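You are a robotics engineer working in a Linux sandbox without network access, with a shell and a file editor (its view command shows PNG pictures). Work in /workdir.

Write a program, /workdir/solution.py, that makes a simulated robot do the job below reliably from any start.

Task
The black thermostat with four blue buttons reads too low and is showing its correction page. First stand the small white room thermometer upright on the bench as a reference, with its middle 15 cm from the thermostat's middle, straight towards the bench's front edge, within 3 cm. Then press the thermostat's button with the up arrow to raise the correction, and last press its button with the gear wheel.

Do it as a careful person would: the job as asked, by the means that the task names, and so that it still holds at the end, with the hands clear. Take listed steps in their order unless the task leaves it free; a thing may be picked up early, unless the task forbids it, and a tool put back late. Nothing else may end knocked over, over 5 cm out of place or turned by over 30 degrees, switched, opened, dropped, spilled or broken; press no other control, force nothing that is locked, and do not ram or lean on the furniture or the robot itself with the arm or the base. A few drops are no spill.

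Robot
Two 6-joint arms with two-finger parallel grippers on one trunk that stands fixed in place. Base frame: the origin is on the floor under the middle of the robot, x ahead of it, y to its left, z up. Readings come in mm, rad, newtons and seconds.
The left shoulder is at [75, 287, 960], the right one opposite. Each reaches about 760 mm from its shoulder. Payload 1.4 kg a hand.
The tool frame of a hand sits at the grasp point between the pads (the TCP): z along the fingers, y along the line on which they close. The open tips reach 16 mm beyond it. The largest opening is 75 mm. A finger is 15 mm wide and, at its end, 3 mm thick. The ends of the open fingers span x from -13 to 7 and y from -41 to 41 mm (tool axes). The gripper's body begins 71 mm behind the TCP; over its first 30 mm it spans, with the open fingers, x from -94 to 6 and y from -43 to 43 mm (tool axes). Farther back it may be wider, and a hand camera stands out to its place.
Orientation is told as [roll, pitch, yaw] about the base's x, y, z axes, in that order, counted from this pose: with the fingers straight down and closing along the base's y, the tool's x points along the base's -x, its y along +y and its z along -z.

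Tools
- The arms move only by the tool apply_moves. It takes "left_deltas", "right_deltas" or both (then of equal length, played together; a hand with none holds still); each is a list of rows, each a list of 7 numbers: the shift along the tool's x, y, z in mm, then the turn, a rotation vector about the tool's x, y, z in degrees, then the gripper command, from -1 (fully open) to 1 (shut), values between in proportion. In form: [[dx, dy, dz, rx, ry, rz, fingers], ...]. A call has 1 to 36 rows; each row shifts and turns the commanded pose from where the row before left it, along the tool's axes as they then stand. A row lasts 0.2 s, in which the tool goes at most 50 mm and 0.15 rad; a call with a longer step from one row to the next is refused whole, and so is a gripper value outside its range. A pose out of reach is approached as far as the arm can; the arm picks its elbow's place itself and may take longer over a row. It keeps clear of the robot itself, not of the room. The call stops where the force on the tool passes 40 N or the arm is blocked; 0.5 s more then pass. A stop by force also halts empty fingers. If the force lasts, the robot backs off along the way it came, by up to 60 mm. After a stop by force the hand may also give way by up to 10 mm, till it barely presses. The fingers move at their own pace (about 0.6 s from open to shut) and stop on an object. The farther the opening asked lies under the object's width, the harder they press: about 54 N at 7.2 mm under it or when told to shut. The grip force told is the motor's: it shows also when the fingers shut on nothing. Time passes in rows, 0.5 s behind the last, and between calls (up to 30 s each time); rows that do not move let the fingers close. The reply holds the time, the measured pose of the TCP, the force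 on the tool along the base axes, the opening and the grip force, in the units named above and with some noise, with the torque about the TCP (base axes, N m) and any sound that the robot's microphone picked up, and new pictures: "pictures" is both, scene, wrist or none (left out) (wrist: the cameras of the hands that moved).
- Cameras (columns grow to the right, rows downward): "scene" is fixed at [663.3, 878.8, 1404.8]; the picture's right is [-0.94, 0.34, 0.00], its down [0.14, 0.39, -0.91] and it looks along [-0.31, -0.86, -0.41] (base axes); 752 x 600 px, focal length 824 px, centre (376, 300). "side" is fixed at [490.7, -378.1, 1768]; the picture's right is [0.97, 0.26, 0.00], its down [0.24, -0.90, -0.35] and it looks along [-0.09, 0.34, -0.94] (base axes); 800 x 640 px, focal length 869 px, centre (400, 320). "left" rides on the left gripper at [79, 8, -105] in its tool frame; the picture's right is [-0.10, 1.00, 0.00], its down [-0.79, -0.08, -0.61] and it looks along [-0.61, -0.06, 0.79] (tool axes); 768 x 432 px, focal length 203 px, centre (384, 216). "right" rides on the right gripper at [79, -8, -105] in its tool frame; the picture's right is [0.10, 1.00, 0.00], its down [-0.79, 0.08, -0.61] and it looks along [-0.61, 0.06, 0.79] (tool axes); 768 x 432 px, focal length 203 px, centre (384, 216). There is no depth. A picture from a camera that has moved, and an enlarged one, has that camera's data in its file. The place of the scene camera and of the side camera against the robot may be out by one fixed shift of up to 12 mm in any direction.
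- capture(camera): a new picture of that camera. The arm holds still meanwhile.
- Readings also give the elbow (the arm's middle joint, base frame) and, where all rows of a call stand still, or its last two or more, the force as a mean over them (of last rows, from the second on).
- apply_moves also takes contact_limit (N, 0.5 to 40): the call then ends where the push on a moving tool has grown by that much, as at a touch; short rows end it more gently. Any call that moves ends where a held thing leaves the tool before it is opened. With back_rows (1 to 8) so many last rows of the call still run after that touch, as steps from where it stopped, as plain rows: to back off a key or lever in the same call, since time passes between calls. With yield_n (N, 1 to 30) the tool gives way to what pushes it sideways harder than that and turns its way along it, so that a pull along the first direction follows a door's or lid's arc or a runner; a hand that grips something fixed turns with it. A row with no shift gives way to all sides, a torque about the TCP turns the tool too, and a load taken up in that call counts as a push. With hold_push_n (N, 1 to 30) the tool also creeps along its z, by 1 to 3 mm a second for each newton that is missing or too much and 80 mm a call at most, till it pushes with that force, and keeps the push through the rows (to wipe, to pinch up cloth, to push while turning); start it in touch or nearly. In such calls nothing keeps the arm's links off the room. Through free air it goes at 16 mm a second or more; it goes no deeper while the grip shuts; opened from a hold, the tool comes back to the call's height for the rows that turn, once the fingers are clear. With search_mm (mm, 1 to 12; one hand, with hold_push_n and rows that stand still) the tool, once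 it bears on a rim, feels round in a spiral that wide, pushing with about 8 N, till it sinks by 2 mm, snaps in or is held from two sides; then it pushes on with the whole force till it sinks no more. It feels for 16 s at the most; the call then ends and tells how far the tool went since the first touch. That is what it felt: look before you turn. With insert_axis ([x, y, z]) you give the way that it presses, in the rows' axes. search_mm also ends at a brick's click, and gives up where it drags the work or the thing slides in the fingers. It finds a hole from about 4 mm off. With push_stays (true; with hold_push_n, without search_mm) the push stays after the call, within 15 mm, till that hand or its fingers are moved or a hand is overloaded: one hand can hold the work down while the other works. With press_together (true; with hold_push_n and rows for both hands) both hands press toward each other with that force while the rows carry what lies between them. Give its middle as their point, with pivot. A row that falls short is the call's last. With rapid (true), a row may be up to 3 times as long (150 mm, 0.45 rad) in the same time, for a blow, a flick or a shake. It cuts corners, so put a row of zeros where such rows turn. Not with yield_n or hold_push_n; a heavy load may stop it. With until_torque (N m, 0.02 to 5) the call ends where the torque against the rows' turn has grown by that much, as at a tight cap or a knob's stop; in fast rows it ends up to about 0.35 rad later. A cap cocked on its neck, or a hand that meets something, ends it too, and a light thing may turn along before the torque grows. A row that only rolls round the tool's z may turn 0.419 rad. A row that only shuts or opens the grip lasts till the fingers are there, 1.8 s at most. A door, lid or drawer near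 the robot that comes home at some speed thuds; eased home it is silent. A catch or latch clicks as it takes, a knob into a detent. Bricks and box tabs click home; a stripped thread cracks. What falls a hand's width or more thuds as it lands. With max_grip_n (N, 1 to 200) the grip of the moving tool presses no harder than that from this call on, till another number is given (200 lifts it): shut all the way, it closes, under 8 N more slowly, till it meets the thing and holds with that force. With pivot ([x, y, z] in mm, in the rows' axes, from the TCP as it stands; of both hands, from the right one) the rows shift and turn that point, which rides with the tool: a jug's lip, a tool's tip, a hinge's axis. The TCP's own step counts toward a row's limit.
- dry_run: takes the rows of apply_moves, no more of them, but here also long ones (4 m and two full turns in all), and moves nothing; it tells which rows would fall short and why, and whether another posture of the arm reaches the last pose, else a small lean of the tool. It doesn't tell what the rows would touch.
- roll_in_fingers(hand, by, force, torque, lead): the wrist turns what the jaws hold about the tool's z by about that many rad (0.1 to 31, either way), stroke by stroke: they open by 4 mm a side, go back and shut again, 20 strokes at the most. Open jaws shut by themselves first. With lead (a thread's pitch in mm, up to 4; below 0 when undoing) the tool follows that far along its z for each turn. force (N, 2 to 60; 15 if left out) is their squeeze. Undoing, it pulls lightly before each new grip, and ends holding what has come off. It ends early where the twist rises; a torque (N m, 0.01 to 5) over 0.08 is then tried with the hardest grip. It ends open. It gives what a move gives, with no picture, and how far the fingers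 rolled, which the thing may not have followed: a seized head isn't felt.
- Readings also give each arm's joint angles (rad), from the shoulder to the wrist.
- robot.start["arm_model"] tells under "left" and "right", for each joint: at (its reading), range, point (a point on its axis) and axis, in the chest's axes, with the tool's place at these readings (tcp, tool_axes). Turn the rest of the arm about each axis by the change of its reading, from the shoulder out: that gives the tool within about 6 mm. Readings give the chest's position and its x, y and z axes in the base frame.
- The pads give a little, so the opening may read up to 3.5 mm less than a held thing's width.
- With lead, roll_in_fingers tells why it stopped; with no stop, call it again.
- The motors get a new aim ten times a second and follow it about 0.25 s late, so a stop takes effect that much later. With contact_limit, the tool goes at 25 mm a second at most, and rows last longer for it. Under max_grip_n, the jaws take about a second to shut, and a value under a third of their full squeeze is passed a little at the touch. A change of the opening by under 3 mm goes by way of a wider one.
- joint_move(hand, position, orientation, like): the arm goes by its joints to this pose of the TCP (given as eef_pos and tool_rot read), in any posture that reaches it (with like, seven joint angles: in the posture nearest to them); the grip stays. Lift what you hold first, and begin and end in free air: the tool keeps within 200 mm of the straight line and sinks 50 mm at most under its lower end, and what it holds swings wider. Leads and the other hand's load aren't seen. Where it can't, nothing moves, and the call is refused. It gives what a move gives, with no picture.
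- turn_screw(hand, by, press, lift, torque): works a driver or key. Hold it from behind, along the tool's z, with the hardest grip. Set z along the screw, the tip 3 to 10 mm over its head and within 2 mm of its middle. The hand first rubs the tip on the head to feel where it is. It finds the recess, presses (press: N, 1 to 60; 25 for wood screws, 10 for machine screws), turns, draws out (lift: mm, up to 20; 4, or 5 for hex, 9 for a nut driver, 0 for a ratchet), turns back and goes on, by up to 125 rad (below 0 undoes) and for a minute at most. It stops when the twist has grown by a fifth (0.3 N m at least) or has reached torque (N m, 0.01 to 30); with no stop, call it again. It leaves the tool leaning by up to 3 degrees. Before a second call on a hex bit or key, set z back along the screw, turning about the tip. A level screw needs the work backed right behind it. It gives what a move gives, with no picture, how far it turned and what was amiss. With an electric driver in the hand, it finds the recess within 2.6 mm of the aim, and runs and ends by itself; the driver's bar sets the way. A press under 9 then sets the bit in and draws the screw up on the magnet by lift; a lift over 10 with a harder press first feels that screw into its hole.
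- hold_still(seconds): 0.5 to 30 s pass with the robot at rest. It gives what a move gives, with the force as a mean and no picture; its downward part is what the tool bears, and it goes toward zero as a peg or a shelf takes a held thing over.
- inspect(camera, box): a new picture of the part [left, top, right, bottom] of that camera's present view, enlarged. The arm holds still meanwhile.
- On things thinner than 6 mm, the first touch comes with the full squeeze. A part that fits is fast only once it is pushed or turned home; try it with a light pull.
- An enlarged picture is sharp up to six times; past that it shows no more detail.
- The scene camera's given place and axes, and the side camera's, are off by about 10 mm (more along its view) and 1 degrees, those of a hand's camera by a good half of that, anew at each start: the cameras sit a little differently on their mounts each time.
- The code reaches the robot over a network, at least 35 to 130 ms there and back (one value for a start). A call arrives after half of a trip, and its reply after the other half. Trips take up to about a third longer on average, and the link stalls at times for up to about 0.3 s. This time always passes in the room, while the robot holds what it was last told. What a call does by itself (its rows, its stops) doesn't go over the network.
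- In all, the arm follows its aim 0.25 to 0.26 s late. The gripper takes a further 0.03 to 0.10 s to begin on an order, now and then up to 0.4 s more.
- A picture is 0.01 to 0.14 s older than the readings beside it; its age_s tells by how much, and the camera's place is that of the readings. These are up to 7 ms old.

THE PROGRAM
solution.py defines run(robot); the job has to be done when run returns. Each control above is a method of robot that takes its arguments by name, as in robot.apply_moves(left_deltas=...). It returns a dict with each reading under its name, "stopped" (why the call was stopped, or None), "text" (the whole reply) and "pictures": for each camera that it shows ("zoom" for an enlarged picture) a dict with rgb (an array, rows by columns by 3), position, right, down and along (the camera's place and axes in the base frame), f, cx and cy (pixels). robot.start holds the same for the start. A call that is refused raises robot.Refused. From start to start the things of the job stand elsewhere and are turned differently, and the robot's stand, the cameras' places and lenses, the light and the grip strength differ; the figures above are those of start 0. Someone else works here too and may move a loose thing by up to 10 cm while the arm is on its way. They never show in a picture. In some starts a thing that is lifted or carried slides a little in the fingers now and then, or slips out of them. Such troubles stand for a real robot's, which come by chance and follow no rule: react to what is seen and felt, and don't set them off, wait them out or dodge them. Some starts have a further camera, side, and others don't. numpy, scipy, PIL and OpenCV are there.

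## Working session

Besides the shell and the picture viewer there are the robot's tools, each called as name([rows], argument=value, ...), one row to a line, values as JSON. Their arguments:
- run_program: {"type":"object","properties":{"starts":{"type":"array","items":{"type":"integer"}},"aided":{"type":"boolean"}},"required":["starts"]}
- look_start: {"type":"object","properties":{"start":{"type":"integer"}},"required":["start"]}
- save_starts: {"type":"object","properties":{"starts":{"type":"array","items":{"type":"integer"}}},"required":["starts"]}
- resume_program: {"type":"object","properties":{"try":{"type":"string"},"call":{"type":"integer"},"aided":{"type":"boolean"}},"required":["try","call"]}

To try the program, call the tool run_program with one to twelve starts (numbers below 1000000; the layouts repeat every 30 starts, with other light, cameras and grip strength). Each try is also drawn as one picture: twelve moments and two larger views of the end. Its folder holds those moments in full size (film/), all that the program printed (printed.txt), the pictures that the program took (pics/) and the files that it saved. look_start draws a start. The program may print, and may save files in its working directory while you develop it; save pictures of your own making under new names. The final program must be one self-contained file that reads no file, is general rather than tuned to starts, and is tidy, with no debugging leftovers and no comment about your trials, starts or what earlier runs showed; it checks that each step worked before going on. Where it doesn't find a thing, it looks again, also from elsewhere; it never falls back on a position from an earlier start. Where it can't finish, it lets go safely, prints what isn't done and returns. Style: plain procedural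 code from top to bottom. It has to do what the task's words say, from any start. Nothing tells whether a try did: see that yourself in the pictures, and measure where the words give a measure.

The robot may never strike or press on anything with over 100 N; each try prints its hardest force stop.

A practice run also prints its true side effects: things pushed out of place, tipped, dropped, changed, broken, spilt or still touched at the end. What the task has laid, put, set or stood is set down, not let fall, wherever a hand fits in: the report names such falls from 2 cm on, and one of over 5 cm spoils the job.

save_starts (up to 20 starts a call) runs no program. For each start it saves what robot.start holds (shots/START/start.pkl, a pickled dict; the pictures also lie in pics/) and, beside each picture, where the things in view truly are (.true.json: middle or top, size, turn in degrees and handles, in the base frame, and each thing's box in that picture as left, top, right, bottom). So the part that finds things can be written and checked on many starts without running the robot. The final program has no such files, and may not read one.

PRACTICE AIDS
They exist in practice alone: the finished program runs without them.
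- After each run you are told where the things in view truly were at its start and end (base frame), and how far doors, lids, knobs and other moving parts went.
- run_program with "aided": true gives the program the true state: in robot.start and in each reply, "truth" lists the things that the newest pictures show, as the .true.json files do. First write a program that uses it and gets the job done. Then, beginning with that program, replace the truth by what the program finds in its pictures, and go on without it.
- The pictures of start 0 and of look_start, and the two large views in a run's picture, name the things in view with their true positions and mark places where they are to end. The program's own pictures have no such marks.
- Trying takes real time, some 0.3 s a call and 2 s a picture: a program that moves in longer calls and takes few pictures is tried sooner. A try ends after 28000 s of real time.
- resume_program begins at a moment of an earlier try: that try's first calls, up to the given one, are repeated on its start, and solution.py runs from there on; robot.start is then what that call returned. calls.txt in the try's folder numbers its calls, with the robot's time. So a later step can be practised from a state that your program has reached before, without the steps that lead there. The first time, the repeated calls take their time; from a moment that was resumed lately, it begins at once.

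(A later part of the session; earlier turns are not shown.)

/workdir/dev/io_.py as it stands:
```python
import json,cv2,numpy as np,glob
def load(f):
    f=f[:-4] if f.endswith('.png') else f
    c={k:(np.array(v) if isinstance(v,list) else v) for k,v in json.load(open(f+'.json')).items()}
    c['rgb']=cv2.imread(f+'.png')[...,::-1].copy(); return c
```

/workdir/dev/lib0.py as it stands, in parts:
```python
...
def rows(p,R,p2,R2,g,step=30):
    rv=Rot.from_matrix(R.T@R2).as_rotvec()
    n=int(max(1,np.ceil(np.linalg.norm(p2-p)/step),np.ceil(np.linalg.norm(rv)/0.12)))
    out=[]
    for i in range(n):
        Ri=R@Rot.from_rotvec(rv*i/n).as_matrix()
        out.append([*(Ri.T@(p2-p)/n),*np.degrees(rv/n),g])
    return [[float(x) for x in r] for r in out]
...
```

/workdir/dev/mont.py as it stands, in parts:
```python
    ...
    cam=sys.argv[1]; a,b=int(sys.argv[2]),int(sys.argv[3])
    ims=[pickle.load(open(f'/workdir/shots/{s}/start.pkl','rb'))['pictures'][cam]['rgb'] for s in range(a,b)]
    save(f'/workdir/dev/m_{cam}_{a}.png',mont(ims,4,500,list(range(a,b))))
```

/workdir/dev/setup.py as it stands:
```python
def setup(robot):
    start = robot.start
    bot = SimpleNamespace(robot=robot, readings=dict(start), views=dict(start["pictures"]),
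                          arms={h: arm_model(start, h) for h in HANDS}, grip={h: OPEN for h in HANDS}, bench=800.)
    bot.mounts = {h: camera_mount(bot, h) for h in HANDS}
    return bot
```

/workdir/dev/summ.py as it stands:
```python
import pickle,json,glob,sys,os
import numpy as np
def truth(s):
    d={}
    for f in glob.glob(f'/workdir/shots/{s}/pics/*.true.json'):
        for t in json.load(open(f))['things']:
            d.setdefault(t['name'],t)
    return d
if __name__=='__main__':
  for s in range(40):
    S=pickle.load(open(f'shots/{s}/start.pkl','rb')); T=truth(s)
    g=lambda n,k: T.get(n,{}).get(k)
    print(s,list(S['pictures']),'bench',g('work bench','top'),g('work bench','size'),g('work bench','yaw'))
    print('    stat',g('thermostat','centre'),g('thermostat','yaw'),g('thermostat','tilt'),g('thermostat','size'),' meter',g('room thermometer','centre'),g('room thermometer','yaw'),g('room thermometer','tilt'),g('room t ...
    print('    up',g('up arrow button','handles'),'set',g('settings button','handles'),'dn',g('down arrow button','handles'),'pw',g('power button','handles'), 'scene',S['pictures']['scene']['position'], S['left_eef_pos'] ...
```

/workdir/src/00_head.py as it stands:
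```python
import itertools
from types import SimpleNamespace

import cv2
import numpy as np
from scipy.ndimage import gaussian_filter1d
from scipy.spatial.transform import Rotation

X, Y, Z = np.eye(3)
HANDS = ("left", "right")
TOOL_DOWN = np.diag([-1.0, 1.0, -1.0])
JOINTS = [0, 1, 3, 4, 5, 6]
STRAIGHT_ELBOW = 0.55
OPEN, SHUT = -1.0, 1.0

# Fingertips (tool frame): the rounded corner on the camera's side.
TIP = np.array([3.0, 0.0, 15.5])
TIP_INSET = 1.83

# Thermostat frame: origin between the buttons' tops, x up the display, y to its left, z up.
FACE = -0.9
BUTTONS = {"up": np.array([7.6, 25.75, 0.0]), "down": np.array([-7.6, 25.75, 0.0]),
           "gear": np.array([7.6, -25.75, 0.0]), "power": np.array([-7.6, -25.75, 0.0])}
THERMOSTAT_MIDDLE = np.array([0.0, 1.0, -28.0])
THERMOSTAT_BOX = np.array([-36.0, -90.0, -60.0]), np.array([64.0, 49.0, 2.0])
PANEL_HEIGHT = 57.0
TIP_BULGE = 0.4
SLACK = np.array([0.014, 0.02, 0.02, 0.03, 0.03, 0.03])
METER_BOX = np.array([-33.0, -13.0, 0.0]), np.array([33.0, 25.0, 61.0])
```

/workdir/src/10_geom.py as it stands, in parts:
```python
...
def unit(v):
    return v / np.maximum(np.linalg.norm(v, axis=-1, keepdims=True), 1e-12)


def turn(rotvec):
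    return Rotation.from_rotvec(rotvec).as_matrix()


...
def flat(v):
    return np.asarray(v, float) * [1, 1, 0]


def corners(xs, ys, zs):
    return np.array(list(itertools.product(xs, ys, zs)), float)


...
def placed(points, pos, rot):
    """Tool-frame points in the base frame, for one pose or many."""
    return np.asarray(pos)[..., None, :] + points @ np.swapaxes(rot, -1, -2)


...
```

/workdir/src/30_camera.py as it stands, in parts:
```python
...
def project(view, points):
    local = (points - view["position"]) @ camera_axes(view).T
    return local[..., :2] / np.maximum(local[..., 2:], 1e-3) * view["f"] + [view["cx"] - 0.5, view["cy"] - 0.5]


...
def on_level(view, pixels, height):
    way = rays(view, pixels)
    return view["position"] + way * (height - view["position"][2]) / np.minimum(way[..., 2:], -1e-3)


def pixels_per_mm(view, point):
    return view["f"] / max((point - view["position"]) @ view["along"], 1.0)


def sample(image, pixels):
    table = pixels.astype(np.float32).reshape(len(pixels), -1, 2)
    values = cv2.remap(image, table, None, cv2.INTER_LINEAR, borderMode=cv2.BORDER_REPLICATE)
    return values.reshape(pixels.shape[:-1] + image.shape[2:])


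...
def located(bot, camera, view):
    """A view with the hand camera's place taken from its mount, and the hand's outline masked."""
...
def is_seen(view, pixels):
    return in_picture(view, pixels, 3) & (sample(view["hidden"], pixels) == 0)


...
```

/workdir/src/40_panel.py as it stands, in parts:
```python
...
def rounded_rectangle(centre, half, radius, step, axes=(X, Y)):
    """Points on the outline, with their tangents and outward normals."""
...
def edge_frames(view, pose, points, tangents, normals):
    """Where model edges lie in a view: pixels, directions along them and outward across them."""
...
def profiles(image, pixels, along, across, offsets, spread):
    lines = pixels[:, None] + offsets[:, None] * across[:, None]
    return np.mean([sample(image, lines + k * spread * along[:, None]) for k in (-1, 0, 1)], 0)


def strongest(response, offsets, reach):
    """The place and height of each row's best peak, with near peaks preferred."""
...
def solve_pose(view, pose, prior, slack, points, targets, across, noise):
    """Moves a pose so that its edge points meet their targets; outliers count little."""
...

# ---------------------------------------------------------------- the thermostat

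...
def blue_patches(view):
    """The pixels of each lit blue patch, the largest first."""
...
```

View /workdir/dev/v.png

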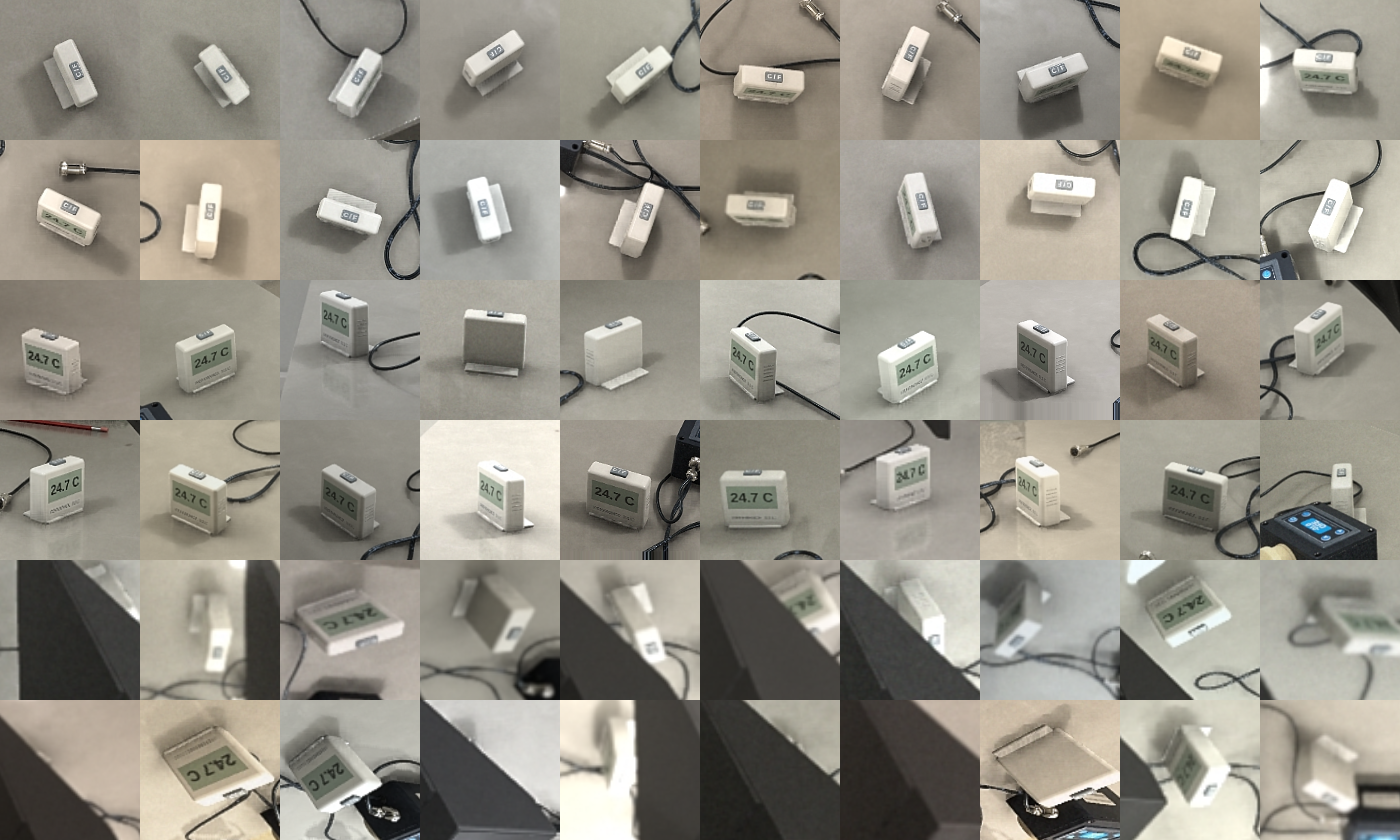

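View /workdir/start0/pics/000_side.png

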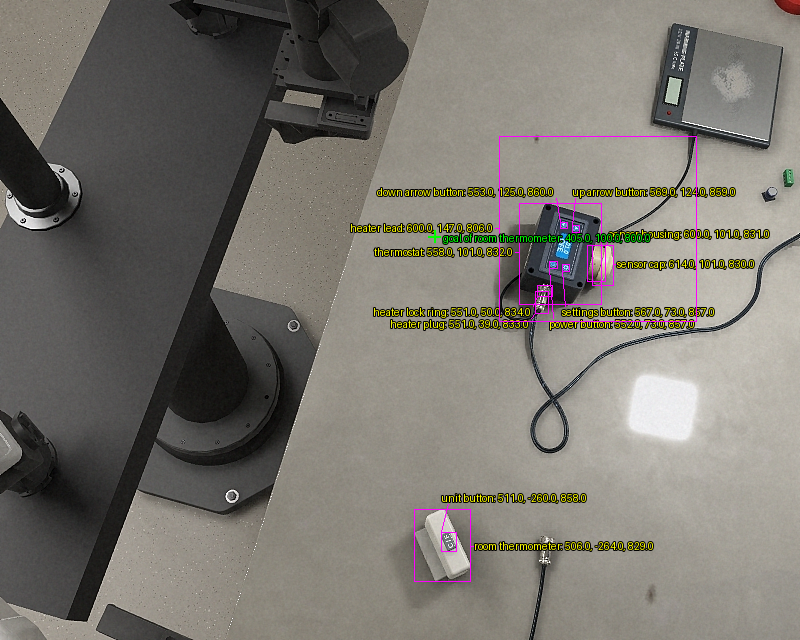

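```bash
cd /workdir; cat >> src/00_head.py <<'E'

# Thermometer frame: origin on the bench under its key, x along its width, z up.
METER_HALF = np.array([33.0, 11.0])
METER_TOP = 58.0
METER_ROUND = 3.0
KEY_HALF = np.array([9.25, 5.0])
KEY_TOP = 61.0
E
sed -i 's/^METER_BOX = .*/METER_BOX = np.array([-33.0, -25.0, 0.0]), np.array([33.0, 25.0, 61.0])/' src/00_head.py
cat > src/50_meter.py <<'E'
# ---------------------------------------------------------------- the thermometer

def meter_edges(eye):
    """The key's outline, the top's rim and the upright edges, as seen from a point of its frame."""
    key, key_tangents, key_normals = rounded_rectangle(METER_TOP * Z, KEY_HALF, 1.5, 1.5)
    key[:, 2] += (KEY_TOP - METER_TOP) * (((eye - key) * key_normals).sum(1) < 0)
    half, top = METER_HALF - METER_ROUND, METER_TOP - METER_ROUND
    rim, rim_tangents, rim_sides = rounded_rectangle(top * Z, half, 0.0, 2.0)
    posts = corners((-half[0], half[0]), (-half[1], half[1]), np.arange(10, top - 2, 3.0))
    cores, tangents = np.vstack([rim, posts]), np.vstack([rim_tangents, posts * 0 + Z])
    faces = np.vstack([rim_sides, np.sign(posts) * X]), np.vstack([rim * 0 + Z, np.sign(posts) * Y])
    facing = sum((((eye - cores) * face).sum(1) > METER_ROUND).astype(int) for face in faces)
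    crease, contour = unit(sum(faces)), unit(np.cross(tangents, eye - cores))
    contour *= np.sign((contour * crease).sum(1))[:, None]
    points = cores + METER_ROUND * np.where(facing[:, None] == 2, crease, contour)
    normals = np.where(facing[:, None] == 2, faces[0] - faces[1], contour)
    part = np.repeat([0, 1, 2], [len(key), len(rim), len(posts)])
    shown = np.r_[np.ones(len(key), bool), facing > 0]
    return (np.vstack([key, points])[shown], np.vstack([key_tangents, tangents])[shown],
            np.vstack([key_normals, normals])[shown], part[shown])


def log_grey(view, blur):
    return cv2.GaussianBlur(np.log(view["rgb"].mean(2, dtype=np.float32) + 10), (0, 0), blur)


def fit_meter(view, guess, tilt):
    """The thermometer's pose from a near guess, with the share of its edges that fit."""
    pose, scale = guess, pixels_per_mm(view, guess.pos + METER_TOP * Z)
    grey = log_grey(view, max(0.6, 0.3 * scale))
    for reach in (5, 4, 3, 3, 2, 2, 1.5):
        points, tangents, normals, part = meter_edges((view["position"] - pose.pos) @ pose.rot)
        pixels, along, across = edge_frames(view, pose, points, tangents, normals)
        offsets = np.arange(-reach - 2, reach + 2.1, 0.25)
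        slope = 8 * gaussian_filter1d(profiles(grey, pixels, along, across, offsets * scale, 0.8 * scale), 2.0, order=1)
        response = np.select([part[:, None] == 0, part[:, None] == 1], [slope, -slope], np.abs(slope))
        found, strength = strongest(np.sqrt(np.maximum(response, 0)), offsets, reach)
        seen = is_seen(view, pixels)
        use = seen & (strength ** 2 > np.where(part == 0, 0.06, 0.025))
        targets = pixels + scale * found[:, None] * across
        pose = solve_pose(view, pose, guess, [tilt, tilt, 0.3, 15, 15, 15],
                          points[use], targets[use], across[use], scale * max(1.0, reach / 2))
    errors = ((targets - project(view, placed(points, pose.pos, pose.rot))) * across).sum(1)
    good = use & (np.abs(errors) < 1.3 * scale)
    pose.shares = np.array([good[part == k].sum() / max(seen[part == k].sum(), 20) for k in range(3)])
    pose.quality = pose.shares @ [0.35, 0.4, 0.25]
    return pose


def key_candidates(view, centre, radius, count):
    """Upright poses round a point of the bench at which a grey key seems to lie on a white top."""
    steps = np.arange(-radius, radius + 1, 1.5)
    plane = centre + np.stack([*np.meshgrid(steps, steps), np.full((len(steps),) * 2, KEY_TOP - 1.5)], -1)
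    pixels = project(view, plane)
    grey = sample(log_grey(view, max(0.4, 0.5 * pixels_per_mm(view, centre))), pixels)
    u, v = np.meshgrid(*[np.arange(-28, 29) * 1.5] * 2)
    best, yaws = np.full(grey.shape, -9.0, np.float32), np.zeros(grey.shape)
    for yaw in np.radians(np.arange(0, 180, 7.5)):
        x, y = u * np.cos(yaw) + v * np.sin(yaw), v * np.cos(yaw) - u * np.sin(yaw)

        def mean(image, at_x, at_y, half_x, half_y):
            inside = (np.abs(x - at_x) < half_x) & (np.abs(y - at_y) < half_y)
            return cv2.filter2D(image, -1, (inside / inside.sum()).astype(np.float32))

        key = np.array([mean(grey, at, 0, 3, 4.5) for at in (-6, 0, 6)])
        top = np.array([mean(grey, at_x, at_y, 6, 3) for at_x in (-23, 23) for at_y in (-4, 4)])
        beside = np.array([mean(grey, 0, at, 28, 2.5) for at in (-16, 16)] + [mean(grey, at, 0, 2.5, 8) for at in (-38, 38)])
        white = top.mean(0)
        contrast = top.min(0) - key.max(0)
        score = (np.minimum(contrast, 0.25) - np.maximum(white - key.min(0) - 0.8, 0) - 1.5 * np.ptp(top, axis=0)
                 + np.clip(white - beside, -0.1, 0.15).mean(0))
        score = np.minimum(score, 3 * contrast)
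        yaws[score > best] = yaw
        best = np.maximum(best, score)
    best[~is_seen(view, pixels)] = -9
    found = []
    while len(found) < count and best.max() > 0.03:
        row, column = np.unravel_index(best.argmax(), best.shape)
        found.append(SimpleNamespace(pos=flat(plane[row, column]) + centre * Z, rot=turn(Z * yaws[row, column]), score=best.max()))
        best[max(row - 14, 0):row + 15, max(column - 14, 0):column + 15] = -9
    return found
E
cat > dev/load.py <<'E'
import glob
for f in sorted(glob.glob('/workdir/src/*.py')): exec(open(f).read())
exec(open('/workdir/dev/setup.py').read())
import pickle,sys,time
sys.path.insert(0,'/workdir/dev')
from summ import truth
from io_ import load
np.set_printoptions(suppress=True,precision=2,linewidth=160)
def shot(s):
    S=pickle.load(open(f'/workdir/shots/{s}/start.pkl','rb'))
    return setup(SimpleNamespace(start=S))
def draw_meter(view,pose,size=200):
    c=project(view,pose.pos+pose.rot@[0,0,35]); r=55*pixels_per_mm(view,pose.pos+Z*35)
    g=np.stack(np.meshgrid(*[np.linspace(-r,r,size)]*2),-1)+c
    im=sample(view['rgb'],g).copy()
    P=meter_edges((view["position"] - pose.pos) @ pose.rot)[0]
    for p in (project(view,placed(P,pose.pos,pose.rot))-c+r)/(2*r)*(size-1): cv2.circle(im,tuple(np.round(p).astype(int).tolist()),0,(255,0,0),-1)
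    if hasattr(pose,'quality'): cv2.putText(im,f'{pose.quality:.2f} '+' '.join(f'{v:.1f}' for v in pose.shares),(2,12),0,.4,(255,255,0))
    return im[...,::-1]
def sheet(ims,cols,name='/workdir/dev/v.png'):
    ims=ims+[ims[0]*0]*(-len(ims)%cols)
    cv2.imwrite(name,np.vstack([np.hstack(ims[i:i+cols]) for i in range(0,len(ims),cols)]))
E
cat > dev/t5.py <<'E'
exec(open('/workdir/dev/load.py').read())
ims=[]
for s in range(40):
    bot=shot(s); m=truth(s)['room thermometer']; o=f'{s:2d}'
    for cam in('side','scene'):
        v=located(bot,cam,bot.views[cam]); t0=time.time()
        C=key_candidates(v,np.array([550,0,800.]),420,6); dt=time.time()-t0
        F=[fit_meter(v,c,0.02) for c in C]
        k=[i for i,c in enumerate(C) if np.linalg.norm(c.pos[:2]-m['centre'][:2])<(90 if cam!='side' else 45)]
        f=max([0]+[c.score for i,c in enumerate(C) if i not in k[:1]]); fq=max([0]+[c.quality for i,c in enumerate(F) if i not in k[:1]])
        if k:
            p=F[k[0]]; ims.append(draw_meter(v,p,170))
            o+=f' | {cam} #{k[0]} {C[k[0]].score:.2f}/{f:.2f} q{p.quality:.2f}/{fq:.2f} d{np.linalg.norm(p.pos[:2]-m["centre"][:2]):3.0f} y{(np.degrees(np.arctan2(p.rot[1,0],p.rot[0,0]))-m["yaw"]+90)%180-90:3.0f}'
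        else: o+=f' | {cam} ---------------------- {f:.2f} {fq:.2f}'
    print(o)
print(dt); sheet(ims[:40],8)
E
python3 dev/t5.py
```

```text
 0 | side #0 0.36/0.35 q0.98/0.45 d  6 y  0 | scene #4 0.33/0.36 q0.85/0.52 d 29 y -2
 1 | side #0 0.38/0.36 q0.72/0.51 d 17 y -1 | scene #0 0.37/0.34 q0.53/0.45 d 29 y -1
 2 | side #0 0.37/0.37 q0.99/0.56 d 19 y  1 | scene #5 0.33/0.39 q0.37/0.78 d 44 y-81
 3 | side #4 0.36/0.39 q0.98/0.50 d 17 y  1 | scene #0 0.38/0.37 q0.87/0.55 d 25 y  2
 4 | side #2 0.35/0.38 q0.99/0.52 d 14 y -1 | scene #0 0.36/0.33 q0.82/0.66 d 23 y  3
 5 | side #2 0.35/0.37 q0.98/0.56 d 15 y  1 | scene #1 0.33/0.34 q0.48/0.42 d 60 y  5
 6 | side #0 0.38/0.37 q0.86/0.59 d  9 y  0 | scene #0 0.40/0.36 q0.83/0.46 d 37 y  1
 7 | side #2 0.35/0.38 q0.93/0.51 d  7 y  2 | scene #0 0.35/0.31 q0.80/0.63 d 13 y  2
 8 | side #2 0.37/0.40 q1.00/0.49 d 11 y -1 | scene #1 0.37/0.38 q1.00/0.52 d 27 y -2
 9 | side #2 0.35/0.36 q0.98/0.57 d  4 y  0 | scene #0 0.39/0.35 q0.97/0.74 d 16 y  2
10 | side ---------------------- 0.39 0.53 | scene #0 0.35/0.34 q0.85/0.71 d 15 y  1
11 | side #0 0.39/0.38 q1.00/0.61 d 18 y  1 | scene #0 0.39/0.38 q0.92/0.52 d 12 y -3
12 | side #1 0.39/0.39 q0.99/0.50 d  7 y  3 | scene #0 0.39/0.34 q0.96/0.75 d  5 y  0
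13 | side #0 0.40/0.31 q1.00/0.40 d  7 y -1 | scene #1 0.34/0.39 q0.62/0.54 d 18 y -3
14 | side #2 0.35/0.39 q0.99/0.68 d 18 y  1 | scene #0 0.37/0.34 q0.99/0.72 d 12 y  1
15 | side #0 0.36/0.34 q0.97/0.49 d  8 y -2 | scene #0 0.33/0.32 q0.71/0.56 d 24 y 21
16 | side #0 0.36/0.34 q0.99/0.59 d 10 y  1 | scene ---------------------- 0.36 0.66
17 | side #0 0.40/0.36 q0.98/0.55 d 27 y -0 | scene #1 0.37/0.38 q0.73/0.79 d 15 y  5
18 | side #0 0.40/0.35 q1.00/0.55 d  4 y -0 | scene #0 0.38/0.35 q0.88/0.47 d 12 y  1
19 | side #0 0.37/0.34 q0.99/0.60 d  4 y  1 | scene #0 0.32/0.31 q0.96/0.69 d 17 y  1
20 | side #0 0.37/0.37 q0.99/0.58 d 12 y  1 | scene #0 0.40/0.36 q0.89/0.71 d 22 y  0
21 | side #0 0.40/0.38 q0.98/0.58 d  9 y  1 | scene #0 0.38/0.34 q0.73/0.40 d 21 y -0
22 | side ---------------------- 0.40 0.64 | scene #0 0.39/0.28 q0.88/0.59 d  6 y  4
23 | side #0 0.37/0.36 q0.98/0.42 d 22 y -0 | scene #0 0.38/0.37 q1.00/0.37 d 12 y -1
24 | side ---------------------- 0.35 0.63 | scene #0 0.38/0.34 q0.89/0.62 d 18 y  2
25 | side #0 0.40/0.35 q1.00/0.53 d 17 y -0 | scene #0 0.40/0.40 q0.86/0.64 d 16 y -4
26 | side #1 0.36/0.38 q1.00/0.60 d  4 y  1 | scene #0 0.39/0.34 q0.66/0.34 d 18 y-10
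27 | side #0 0.40/0.33 q0.99/0.50 d  5 y -0 | scene #0 0.39/0.33 q0.89/0.46 d 18 y  1
28 | side #0 0.39/0.38 q1.00/0.51 d 10 y -0 | scene #0 0.39/0.33 q0.88/0.72 d 18 y -4
29 | side #0 0.39/0.37 q0.96/0.50 d 11 y -2 | scene #1 0.38/0.38 q0.93/0.52 d 16 y -4
30 | side #2 0.35/0.39 q0.97/0.57 d 19 y -0 | scene #0 0.38/0.34 q1.00/0.35 d 19 y -1
31 | side #0 0.40/0.36 q1.00/0.63 d  8 y -1 | scene #0 0.39/0.32 q0.87/0.69 d 15 y -1
32 | side #2 0.35/0.37 q1.00/0.54 d 13 y  0 | scene #0 0.38/0.32 q0.91/0.34 d  6 y -2
33 | side #2 0.35/0.38 q0.98/0.66 d 17 y -0 | scene ---------------------- 0.37 0.58
34 | side #1 0.37/0.38 q1.00/0.66 d 22 y  0 | scene #0 0.38/0.34 q0.93/0.48 d 28 y -3
35 | side #0 0.38/0.36 q1.00/0.59 d 15 y  0 | scene #0 0.39/0.38 q0.90/0.52 d 52 y -0
36 | side #1 0.37/0.40 q1.00/0.54 d 16 y -1 | scene #0 0.37/0.36 q0.67/0.59 d 59 y -2
37 | side #1 0.37/0.38 q0.99/0.48 d  5 y  1 | scene #0 0.38/0.37 q0.88/0.47 d 10 y -1
38 | side #1 0.36/0.38 q0.98/0.46 d 20 y  0 | scene #0 0.38/0.35 q0.72/0.59 d 47 y -1
39 | side #1 0.37/0.38 q1.00/0.65 d  7 y  1 | scene #0 0.37/0.35 q0.86/0.70 d 26 y  3
4.2048139572143555
```

View /workdir/dev/v.png

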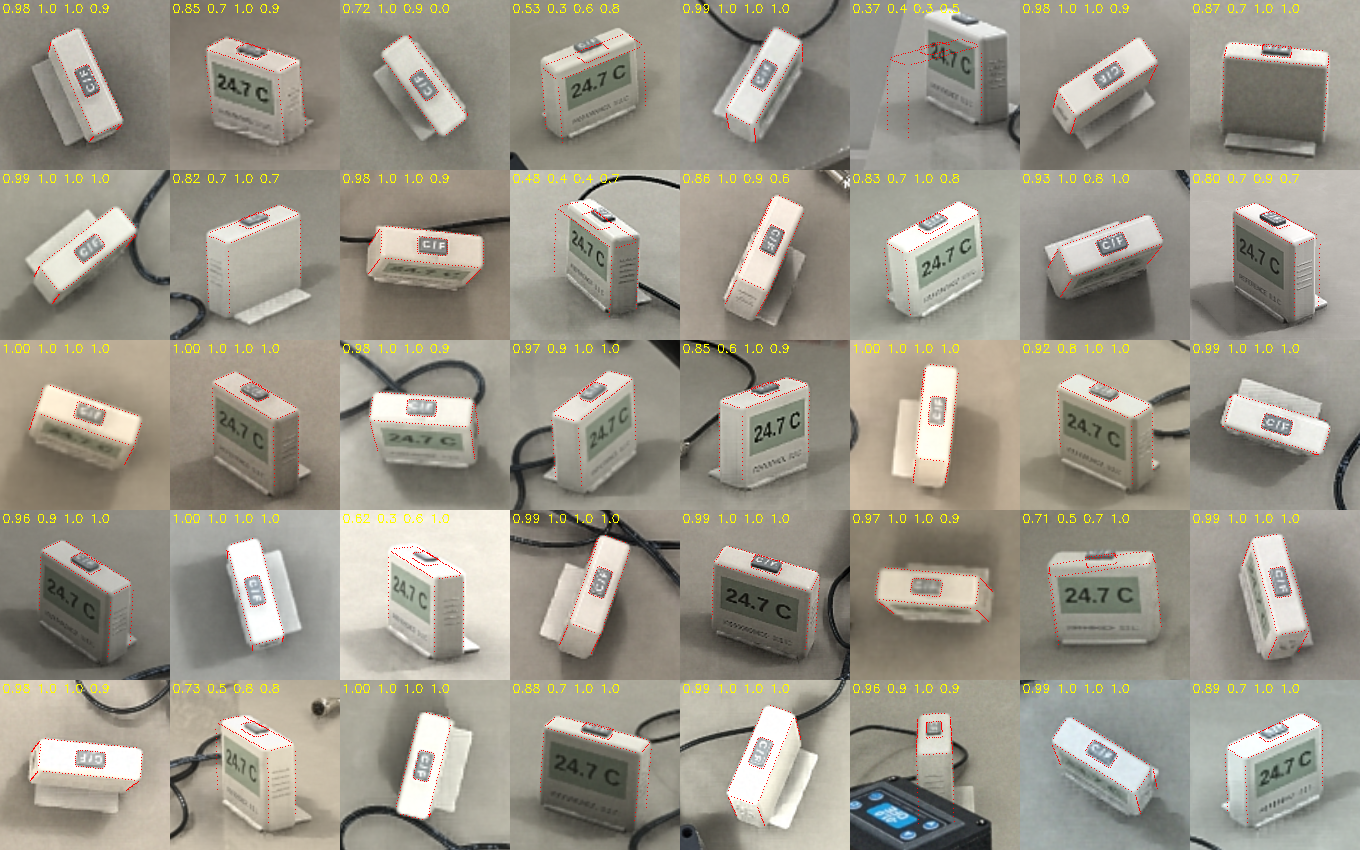

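```bash
cd /workdir; cat > /tmp/a.py <<'E'
exec(open('/workdir/dev/load.py').read())
ims=[]
for s,cam in ((10,'side'),(22,'side'),(3,'side'),(2,'scene'),(16,'scene'),(33,'scene')):
    bot=shot(s)
    v=located(bot,cam,bot.views[cam])
    C=key_candidates(v,np.array([550,0,800.]),420,8)
    ims+=[draw_meter(v,fit_meter(v,c,0.02),150) for c in C]
sheet(ims,8)
E
python3 /tmp/a.py
```

```text
(no output)
```

View /workdir/dev/v.png

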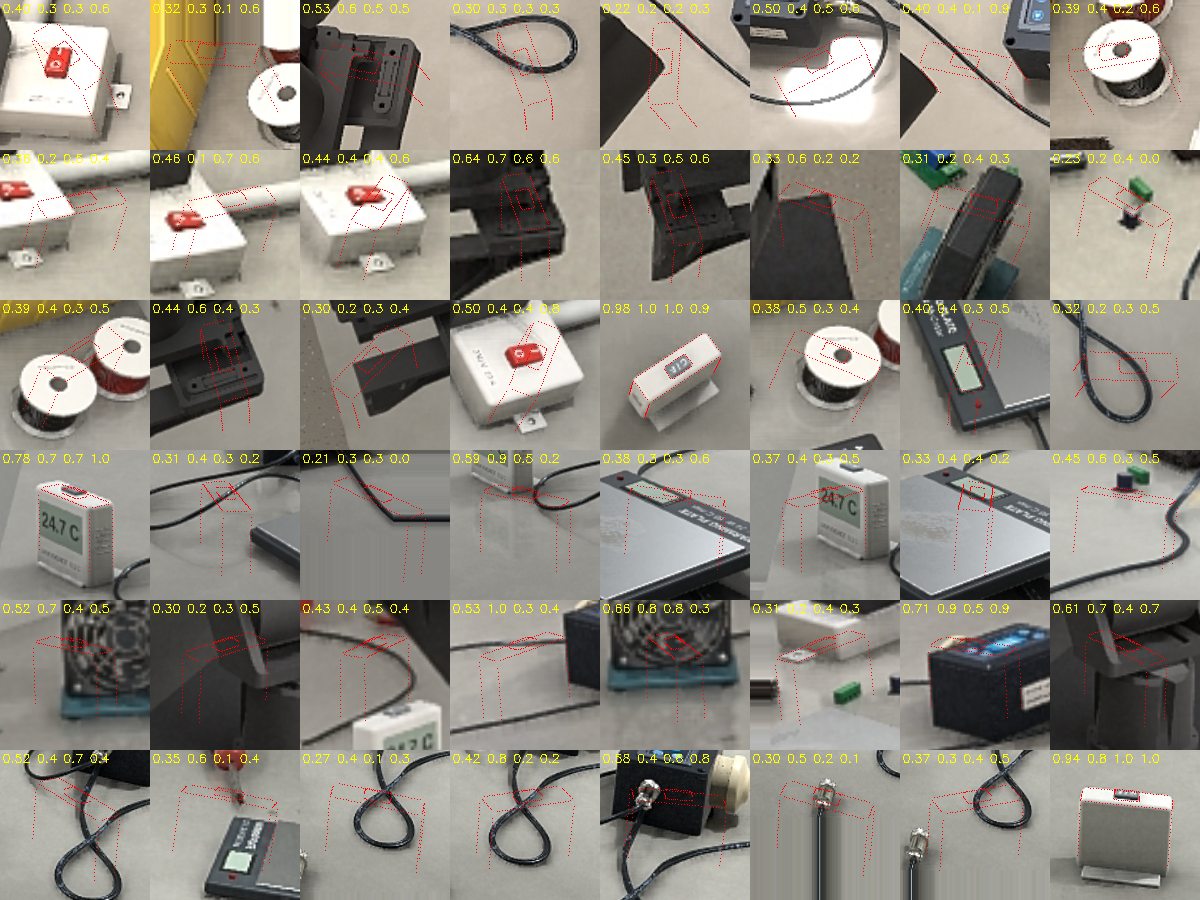

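```bash
cd /workdir; python3 - <<'E'
s=open('src/50_meter.py').read()
s=s[:s.index('def key_candidates')]+'''def patch_mean(image, x, y, half_x=0.0, half_y=0.0):
    """For each cell of a map, the mean over a rectangle that lies (x, y) mm from it."""
    size = 2 * round(half_x / CELL) + 1, 2 * round(half_y / CELL) + 1
    return np.roll(cv2.blur(image, size), (-round(y / CELL), -round(x / CELL)), (0, 1))


def top_score(top, key, bench_grey):
    """How much each cell looks like a grey key amid a white top that runs along the map's rows."""
    keys = np.array([patch_mean(key, x, 0, 3, 3) for x in (-6, 0, 6)])
    whites = np.array([patch_mean(top, x, y, 4.5, 1.5) for x in (-24, 24) for y in (-4.5, 4.5)])
    rims = []
    for side in (-1, 1):
        step = np.clip(top - patch_mean(top, 0, side * 7.5), -0.1, 0.1)
        rims += [patch_mean(step, x, side * 7.5, 6, 0) for x in (-22.5, 22.5)]
        step = np.clip(top - patch_mean(top, side * 10.5, 0), -0.1, 0.1)
        rims.append(patch_mean(step, side * 27, 0, 0, 6))
    white = whites.mean(0)
    contrast = whites.min(0) - keys.max(0)
    flaws = 2 * np.ptp(whites, axis=0) + np.maximum(white - keys.min(0) - 0.8, 0) + np.maximum(bench_grey - white, 0)
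    return np.minimum(4 * contrast, np.minimum(2 * contrast, 0.4) + 4 * np.mean(rims, 0) + 2 * np.min(rims, 0) - flaws)


def key_candidates(view, centre, radius, count):
    """Upright poses round a point of the bench at which the thermometer's top seems to lie."""
    steps = np.arange(-radius - 40, radius + 41, CELL)
    ground = centre + np.stack([*np.meshgrid(steps, steps), np.zeros((len(steps),) * 2)], -1)
    grey = log_grey(view, max(0.4, 0.5 * pixels_per_mm(view, centre)))
    pixels = [project(view, ground + height * Z) for height in (METER_TOP - 0.5, KEY_TOP - 1.3)]
    layers = [sample(grey, p) for p in pixels]
    seen = is_seen(view, pixels[1]) & (np.linalg.norm(ground - centre, axis=2) < radius)
    if not seen.any():
        return []
    bench_grey = np.median(layers[0][seen])
    best, yaws = np.full(seen.shape, -9.0, np.float32), np.zeros(seen.shape)
    for yaw in np.arange(0, 180, 7.5):
        spin = cv2.getRotationMatrix2D(((len(steps) - 1) / 2,) * 2, yaw, 1)
        score = top_score(*(cv2.warpAffine(layer, spin, seen.shape) for layer in layers), bench_grey)
        score = cv2.warpAffine(score, spin, seen.shape, flags=cv2.WARP_INVERSE_MAP | cv2.INTER_LINEAR)
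        yaws[score > best] = np.radians(yaw)
        best = np.maximum(best, score)
    best[~seen] = -9
    found = []
    while len(found) < count and best.max() > 0.15:
        cell = np.unravel_index(best.argmax(), best.shape)
        found.append(SimpleNamespace(pos=ground[cell], rot=turn(Z * yaws[cell]), score=best.max()))
        best[np.linalg.norm(ground - ground[cell], axis=2) < 20] = -9
    return found
'''
open('src/50_meter.py','w').write(s)
E
echo "CELL = 1.5" >> src/00_head.py
python3 - <<'E'
s=open('/workdir/dev/t5.py').read()
s=s.replace("k=[i for i,c in enumerate(C) if np.linalg.norm(c.pos[:2]-m['centre'][:2])<(90 if cam!='side' else 45)]","k=[i for i,c in enumerate(C) if np.linalg.norm(project(v,c.pos+Z*58)-project(v,m['centre']+Z*29))<38*pixels_per_mm(v,c.pos)]")
s=s.replace("ims.append(draw_meter(v,p,170))","ims+=[draw_meter(v,p,170)]*int(p.quality<0.85 or k[0]>0)")
open('/workdir/dev/t5.py','w').write(s)
E
python3 dev/t5.py
```

```text
 0 | side #0 0.94/0.54 q0.98/0.55 d  6 y  0 | scene #0 0.91/0.55 q0.84/0.55 d 26 y -2
 1 | side #0 0.98/0.56 q0.72/0.63 d 17 y -1 | scene #0 0.95/0.60 q0.81/0.44 d  6 y -0
 2 | side #0 0.97/0.56 q0.99/0.54 d 19 y  1 | scene #0 0.83/0.53 q0.88/0.42 d 83 y  1
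 3 | side #0 0.93/0.64 q0.98/0.62 d 17 y  1 | scene #0 0.96/0.74 q0.87/0.48 d 25 y  2
 4 | side #0 0.90/0.59 q0.99/0.63 d 14 y -1 | scene #0 0.94/0.50 q0.81/0.55 d 21 y  2
 5 | side #0 0.92/0.56 q0.98/0.56 d 15 y  1 | scene #0 0.80/0.47 q0.97/0.41 d 19 y -2
 6 | side #0 0.96/0.52 q0.98/0.64 d  7 y -0 | scene #0 0.99/0.58 q0.83/0.48 d 35 y  0
 7 | side #0 0.92/0.64 q0.93/0.52 d  7 y  2 | scene #0 0.94/0.47 q0.81/0.46 d 10 y  2
 8 | side #0 0.95/0.68 q1.00/0.55 d 11 y -1 | scene #0 0.94/0.66 q1.00/0.53 d 27 y -2
 9 | side #0 0.92/0.70 q0.98/0.56 d  4 y  0 | scene #0 0.98/0.56 q0.97/0.53 d 17 y  2
10 | side #0 0.89/0.63 q0.99/0.50 d  9 y -1 | scene #0 0.88/0.56 q0.83/0.72 d 14 y  1
11 | side #0 0.93/0.70 q1.00/0.58 d 18 y  1 | scene #0 0.97/0.62 q0.89/0.46 d 13 y  1
12 | side #0 0.95/0.64 q0.99/0.52 d  7 y  3 | scene #0 0.97/0.66 q0.96/0.50 d  4 y  0
13 | side #0 0.96/0.53 q1.00/0.57 d  7 y -1 | scene #0 0.78/0.70 q0.64/0.54 d 15 y -4
14 | side #0 0.92/0.68 q0.99/0.49 d 18 y  1 | scene #0 0.95/0.53 q0.99/0.44 d 12 y  1
15 | side #0 0.93/0.57 q0.97/0.57 d  9 y -2 | scene #0 0.90/0.64 q0.81/0.55 d 18 y  6
16 | side #0 0.93/0.75 q0.99/0.60 d 10 y  1 | scene #0 0.76/0.62 q0.84/0.78 d 41 y -1
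17 | side #0 0.97/0.57 q0.98/0.61 d 27 y -0 | scene #0 0.96/0.73 q0.88/0.69 d 33 y -2
18 | side #0 0.99/0.62 q1.00/0.56 d  4 y -0 | scene #0 0.94/0.55 q0.88/0.50 d 13 y  1
19 | side #0 0.80/0.52 q0.99/0.33 d  4 y  1 | scene #0 0.91/0.52 q0.96/0.61 d 16 y  1
20 | side #0 0.96/0.57 q0.99/0.49 d 12 y  1 | scene #0 1.00/0.60 q0.89/0.54 d 21 y  0
21 | side #0 0.97/0.63 q0.98/0.58 d  9 y  1 | scene #0 0.92/0.58 q0.73/0.57 d 19 y -0
22 | side ---------------------- 0.62 0.56 | scene #0 0.98/0.45 q0.88/0.44 d  7 y  4
23 | side #0 0.95/0.61 q0.98/0.51 d 22 y -0 | scene #0 0.96/0.63 q1.00/0.75 d 14 y -1
24 | side ---------------------- 0.55 0.60 | scene #0 0.96/0.49 q0.89/0.51 d 18 y  2
25 | side #0 0.99/0.74 q1.00/0.60 d 17 y -0 | scene #0 0.99/0.73 q0.85/0.60 d 15 y -4
26 | side #0 0.93/0.79 q0.94/0.59 d  4 y  1 | scene #0 0.96/0.51 q0.79/0.58 d 17 y -3
27 | side #0 0.97/0.52 q1.00/0.61 d  6 y -1 | scene #0 0.95/0.53 q0.89/0.41 d 18 y  1
28 | side #0 0.99/0.74 q1.00/0.59 d 10 y -0 | scene #0 0.99/0.52 q0.89/0.43 d 18 y -4
29 | side #0 0.98/0.67 q0.96/0.58 d 11 y -2 | scene #0 0.94/0.59 q0.93/0.44 d 16 y -4
30 | side #0 0.91/0.62 q0.97/0.55 d 19 y -0 | scene #0 0.92/0.62 q1.00/0.44 d 19 y -1
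31 | side #0 0.99/0.62 q1.00/0.65 d  8 y -1 | scene #0 0.99/0.54 q0.87/0.76 d 16 y -1
32 | side #0 0.93/0.61 q1.00/0.65 d 13 y  0 | scene #0 0.93/0.53 q0.91/0.47 d  6 y -2
33 | side #0 0.92/0.64 q0.98/0.56 d 17 y -0 | scene #0 0.95/0.70 q0.93/0.52 d 15 y  2
34 | side #0 0.96/0.64 q1.00/0.49 d 22 y  0 | scene #0 0.94/0.57 q0.93/0.49 d 27 y -3
35 | side #0 0.96/0.67 q1.00/0.61 d 15 y  0 | scene ---------------------- 0.90 0.90
36 | side #0 0.95/0.72 q1.00/0.51 d 16 y -1 | scene #0 0.92/0.68 q0.70/0.55 d 52 y -4
37 | side #0 0.95/0.63 q0.99/0.51 d  5 y  1 | scene #0 0.95/0.63 q0.88/0.64 d 11 y -1
38 | side #0 0.93/0.64 q0.98/0.56 d 20 y  0 | scene #0 0.86/0.61 q0.87/0.49 d 29 y -3
39 | side #0 0.95/0.67 q1.00/0.60 d  7 y  1 | scene #0 0.77/0.55 q0.86/0.70 d 27 y  3
1.1638703346252441
```

View /workdir/dev/v.png

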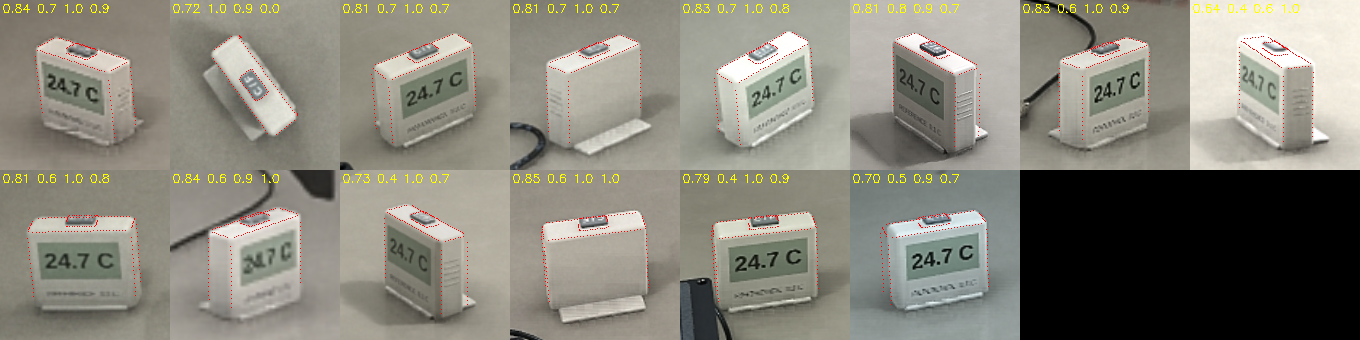

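```bash
cd /workdir; cat > /tmp/a.py <<'E'
exec(open('/workdir/dev/load.py').read())
ims=[]
ST={5:[661,0,828],13:[684,79,830]}
for s in range(30):
    bot=shot(s); T=truth(s); v=located(bot,'side',bot.views['side'])
    st=np.array(T['thermostat']['centre'] if 'thermostat' in T else ST[s],float)
    pp=project(v,st+Z*28); P=blue_patches(v); 
    c=min([p.mean(0) for p in P],key=lambda c:np.linalg.norm(c-pp)) if P else pp
    off=flat(on_level(v,c,857)-st) if np.linalg.norm(c-pp)<40 else 0*st
    g=flat(st)+off+[-150,0,800]
    a=np.linspace(210,-90,200); b=np.linspace(165,-165,220)
    G=g+np.stack([*np.meshgrid(b,a)[::-1],np.zeros((200,220))],-1)
    im=sample(v['rgb'],project(v,G))[...,::-1].copy()
    cv2.circle(im,(110,140),int(38/1.5),(0,0,255),1); cv2.putText(im,str(s),(2,14),0,.5,(0,255,255))
    ims.append(im)
sheet(ims,6)
E
python3 /tmp/a.py
```

```text
(no output)
```

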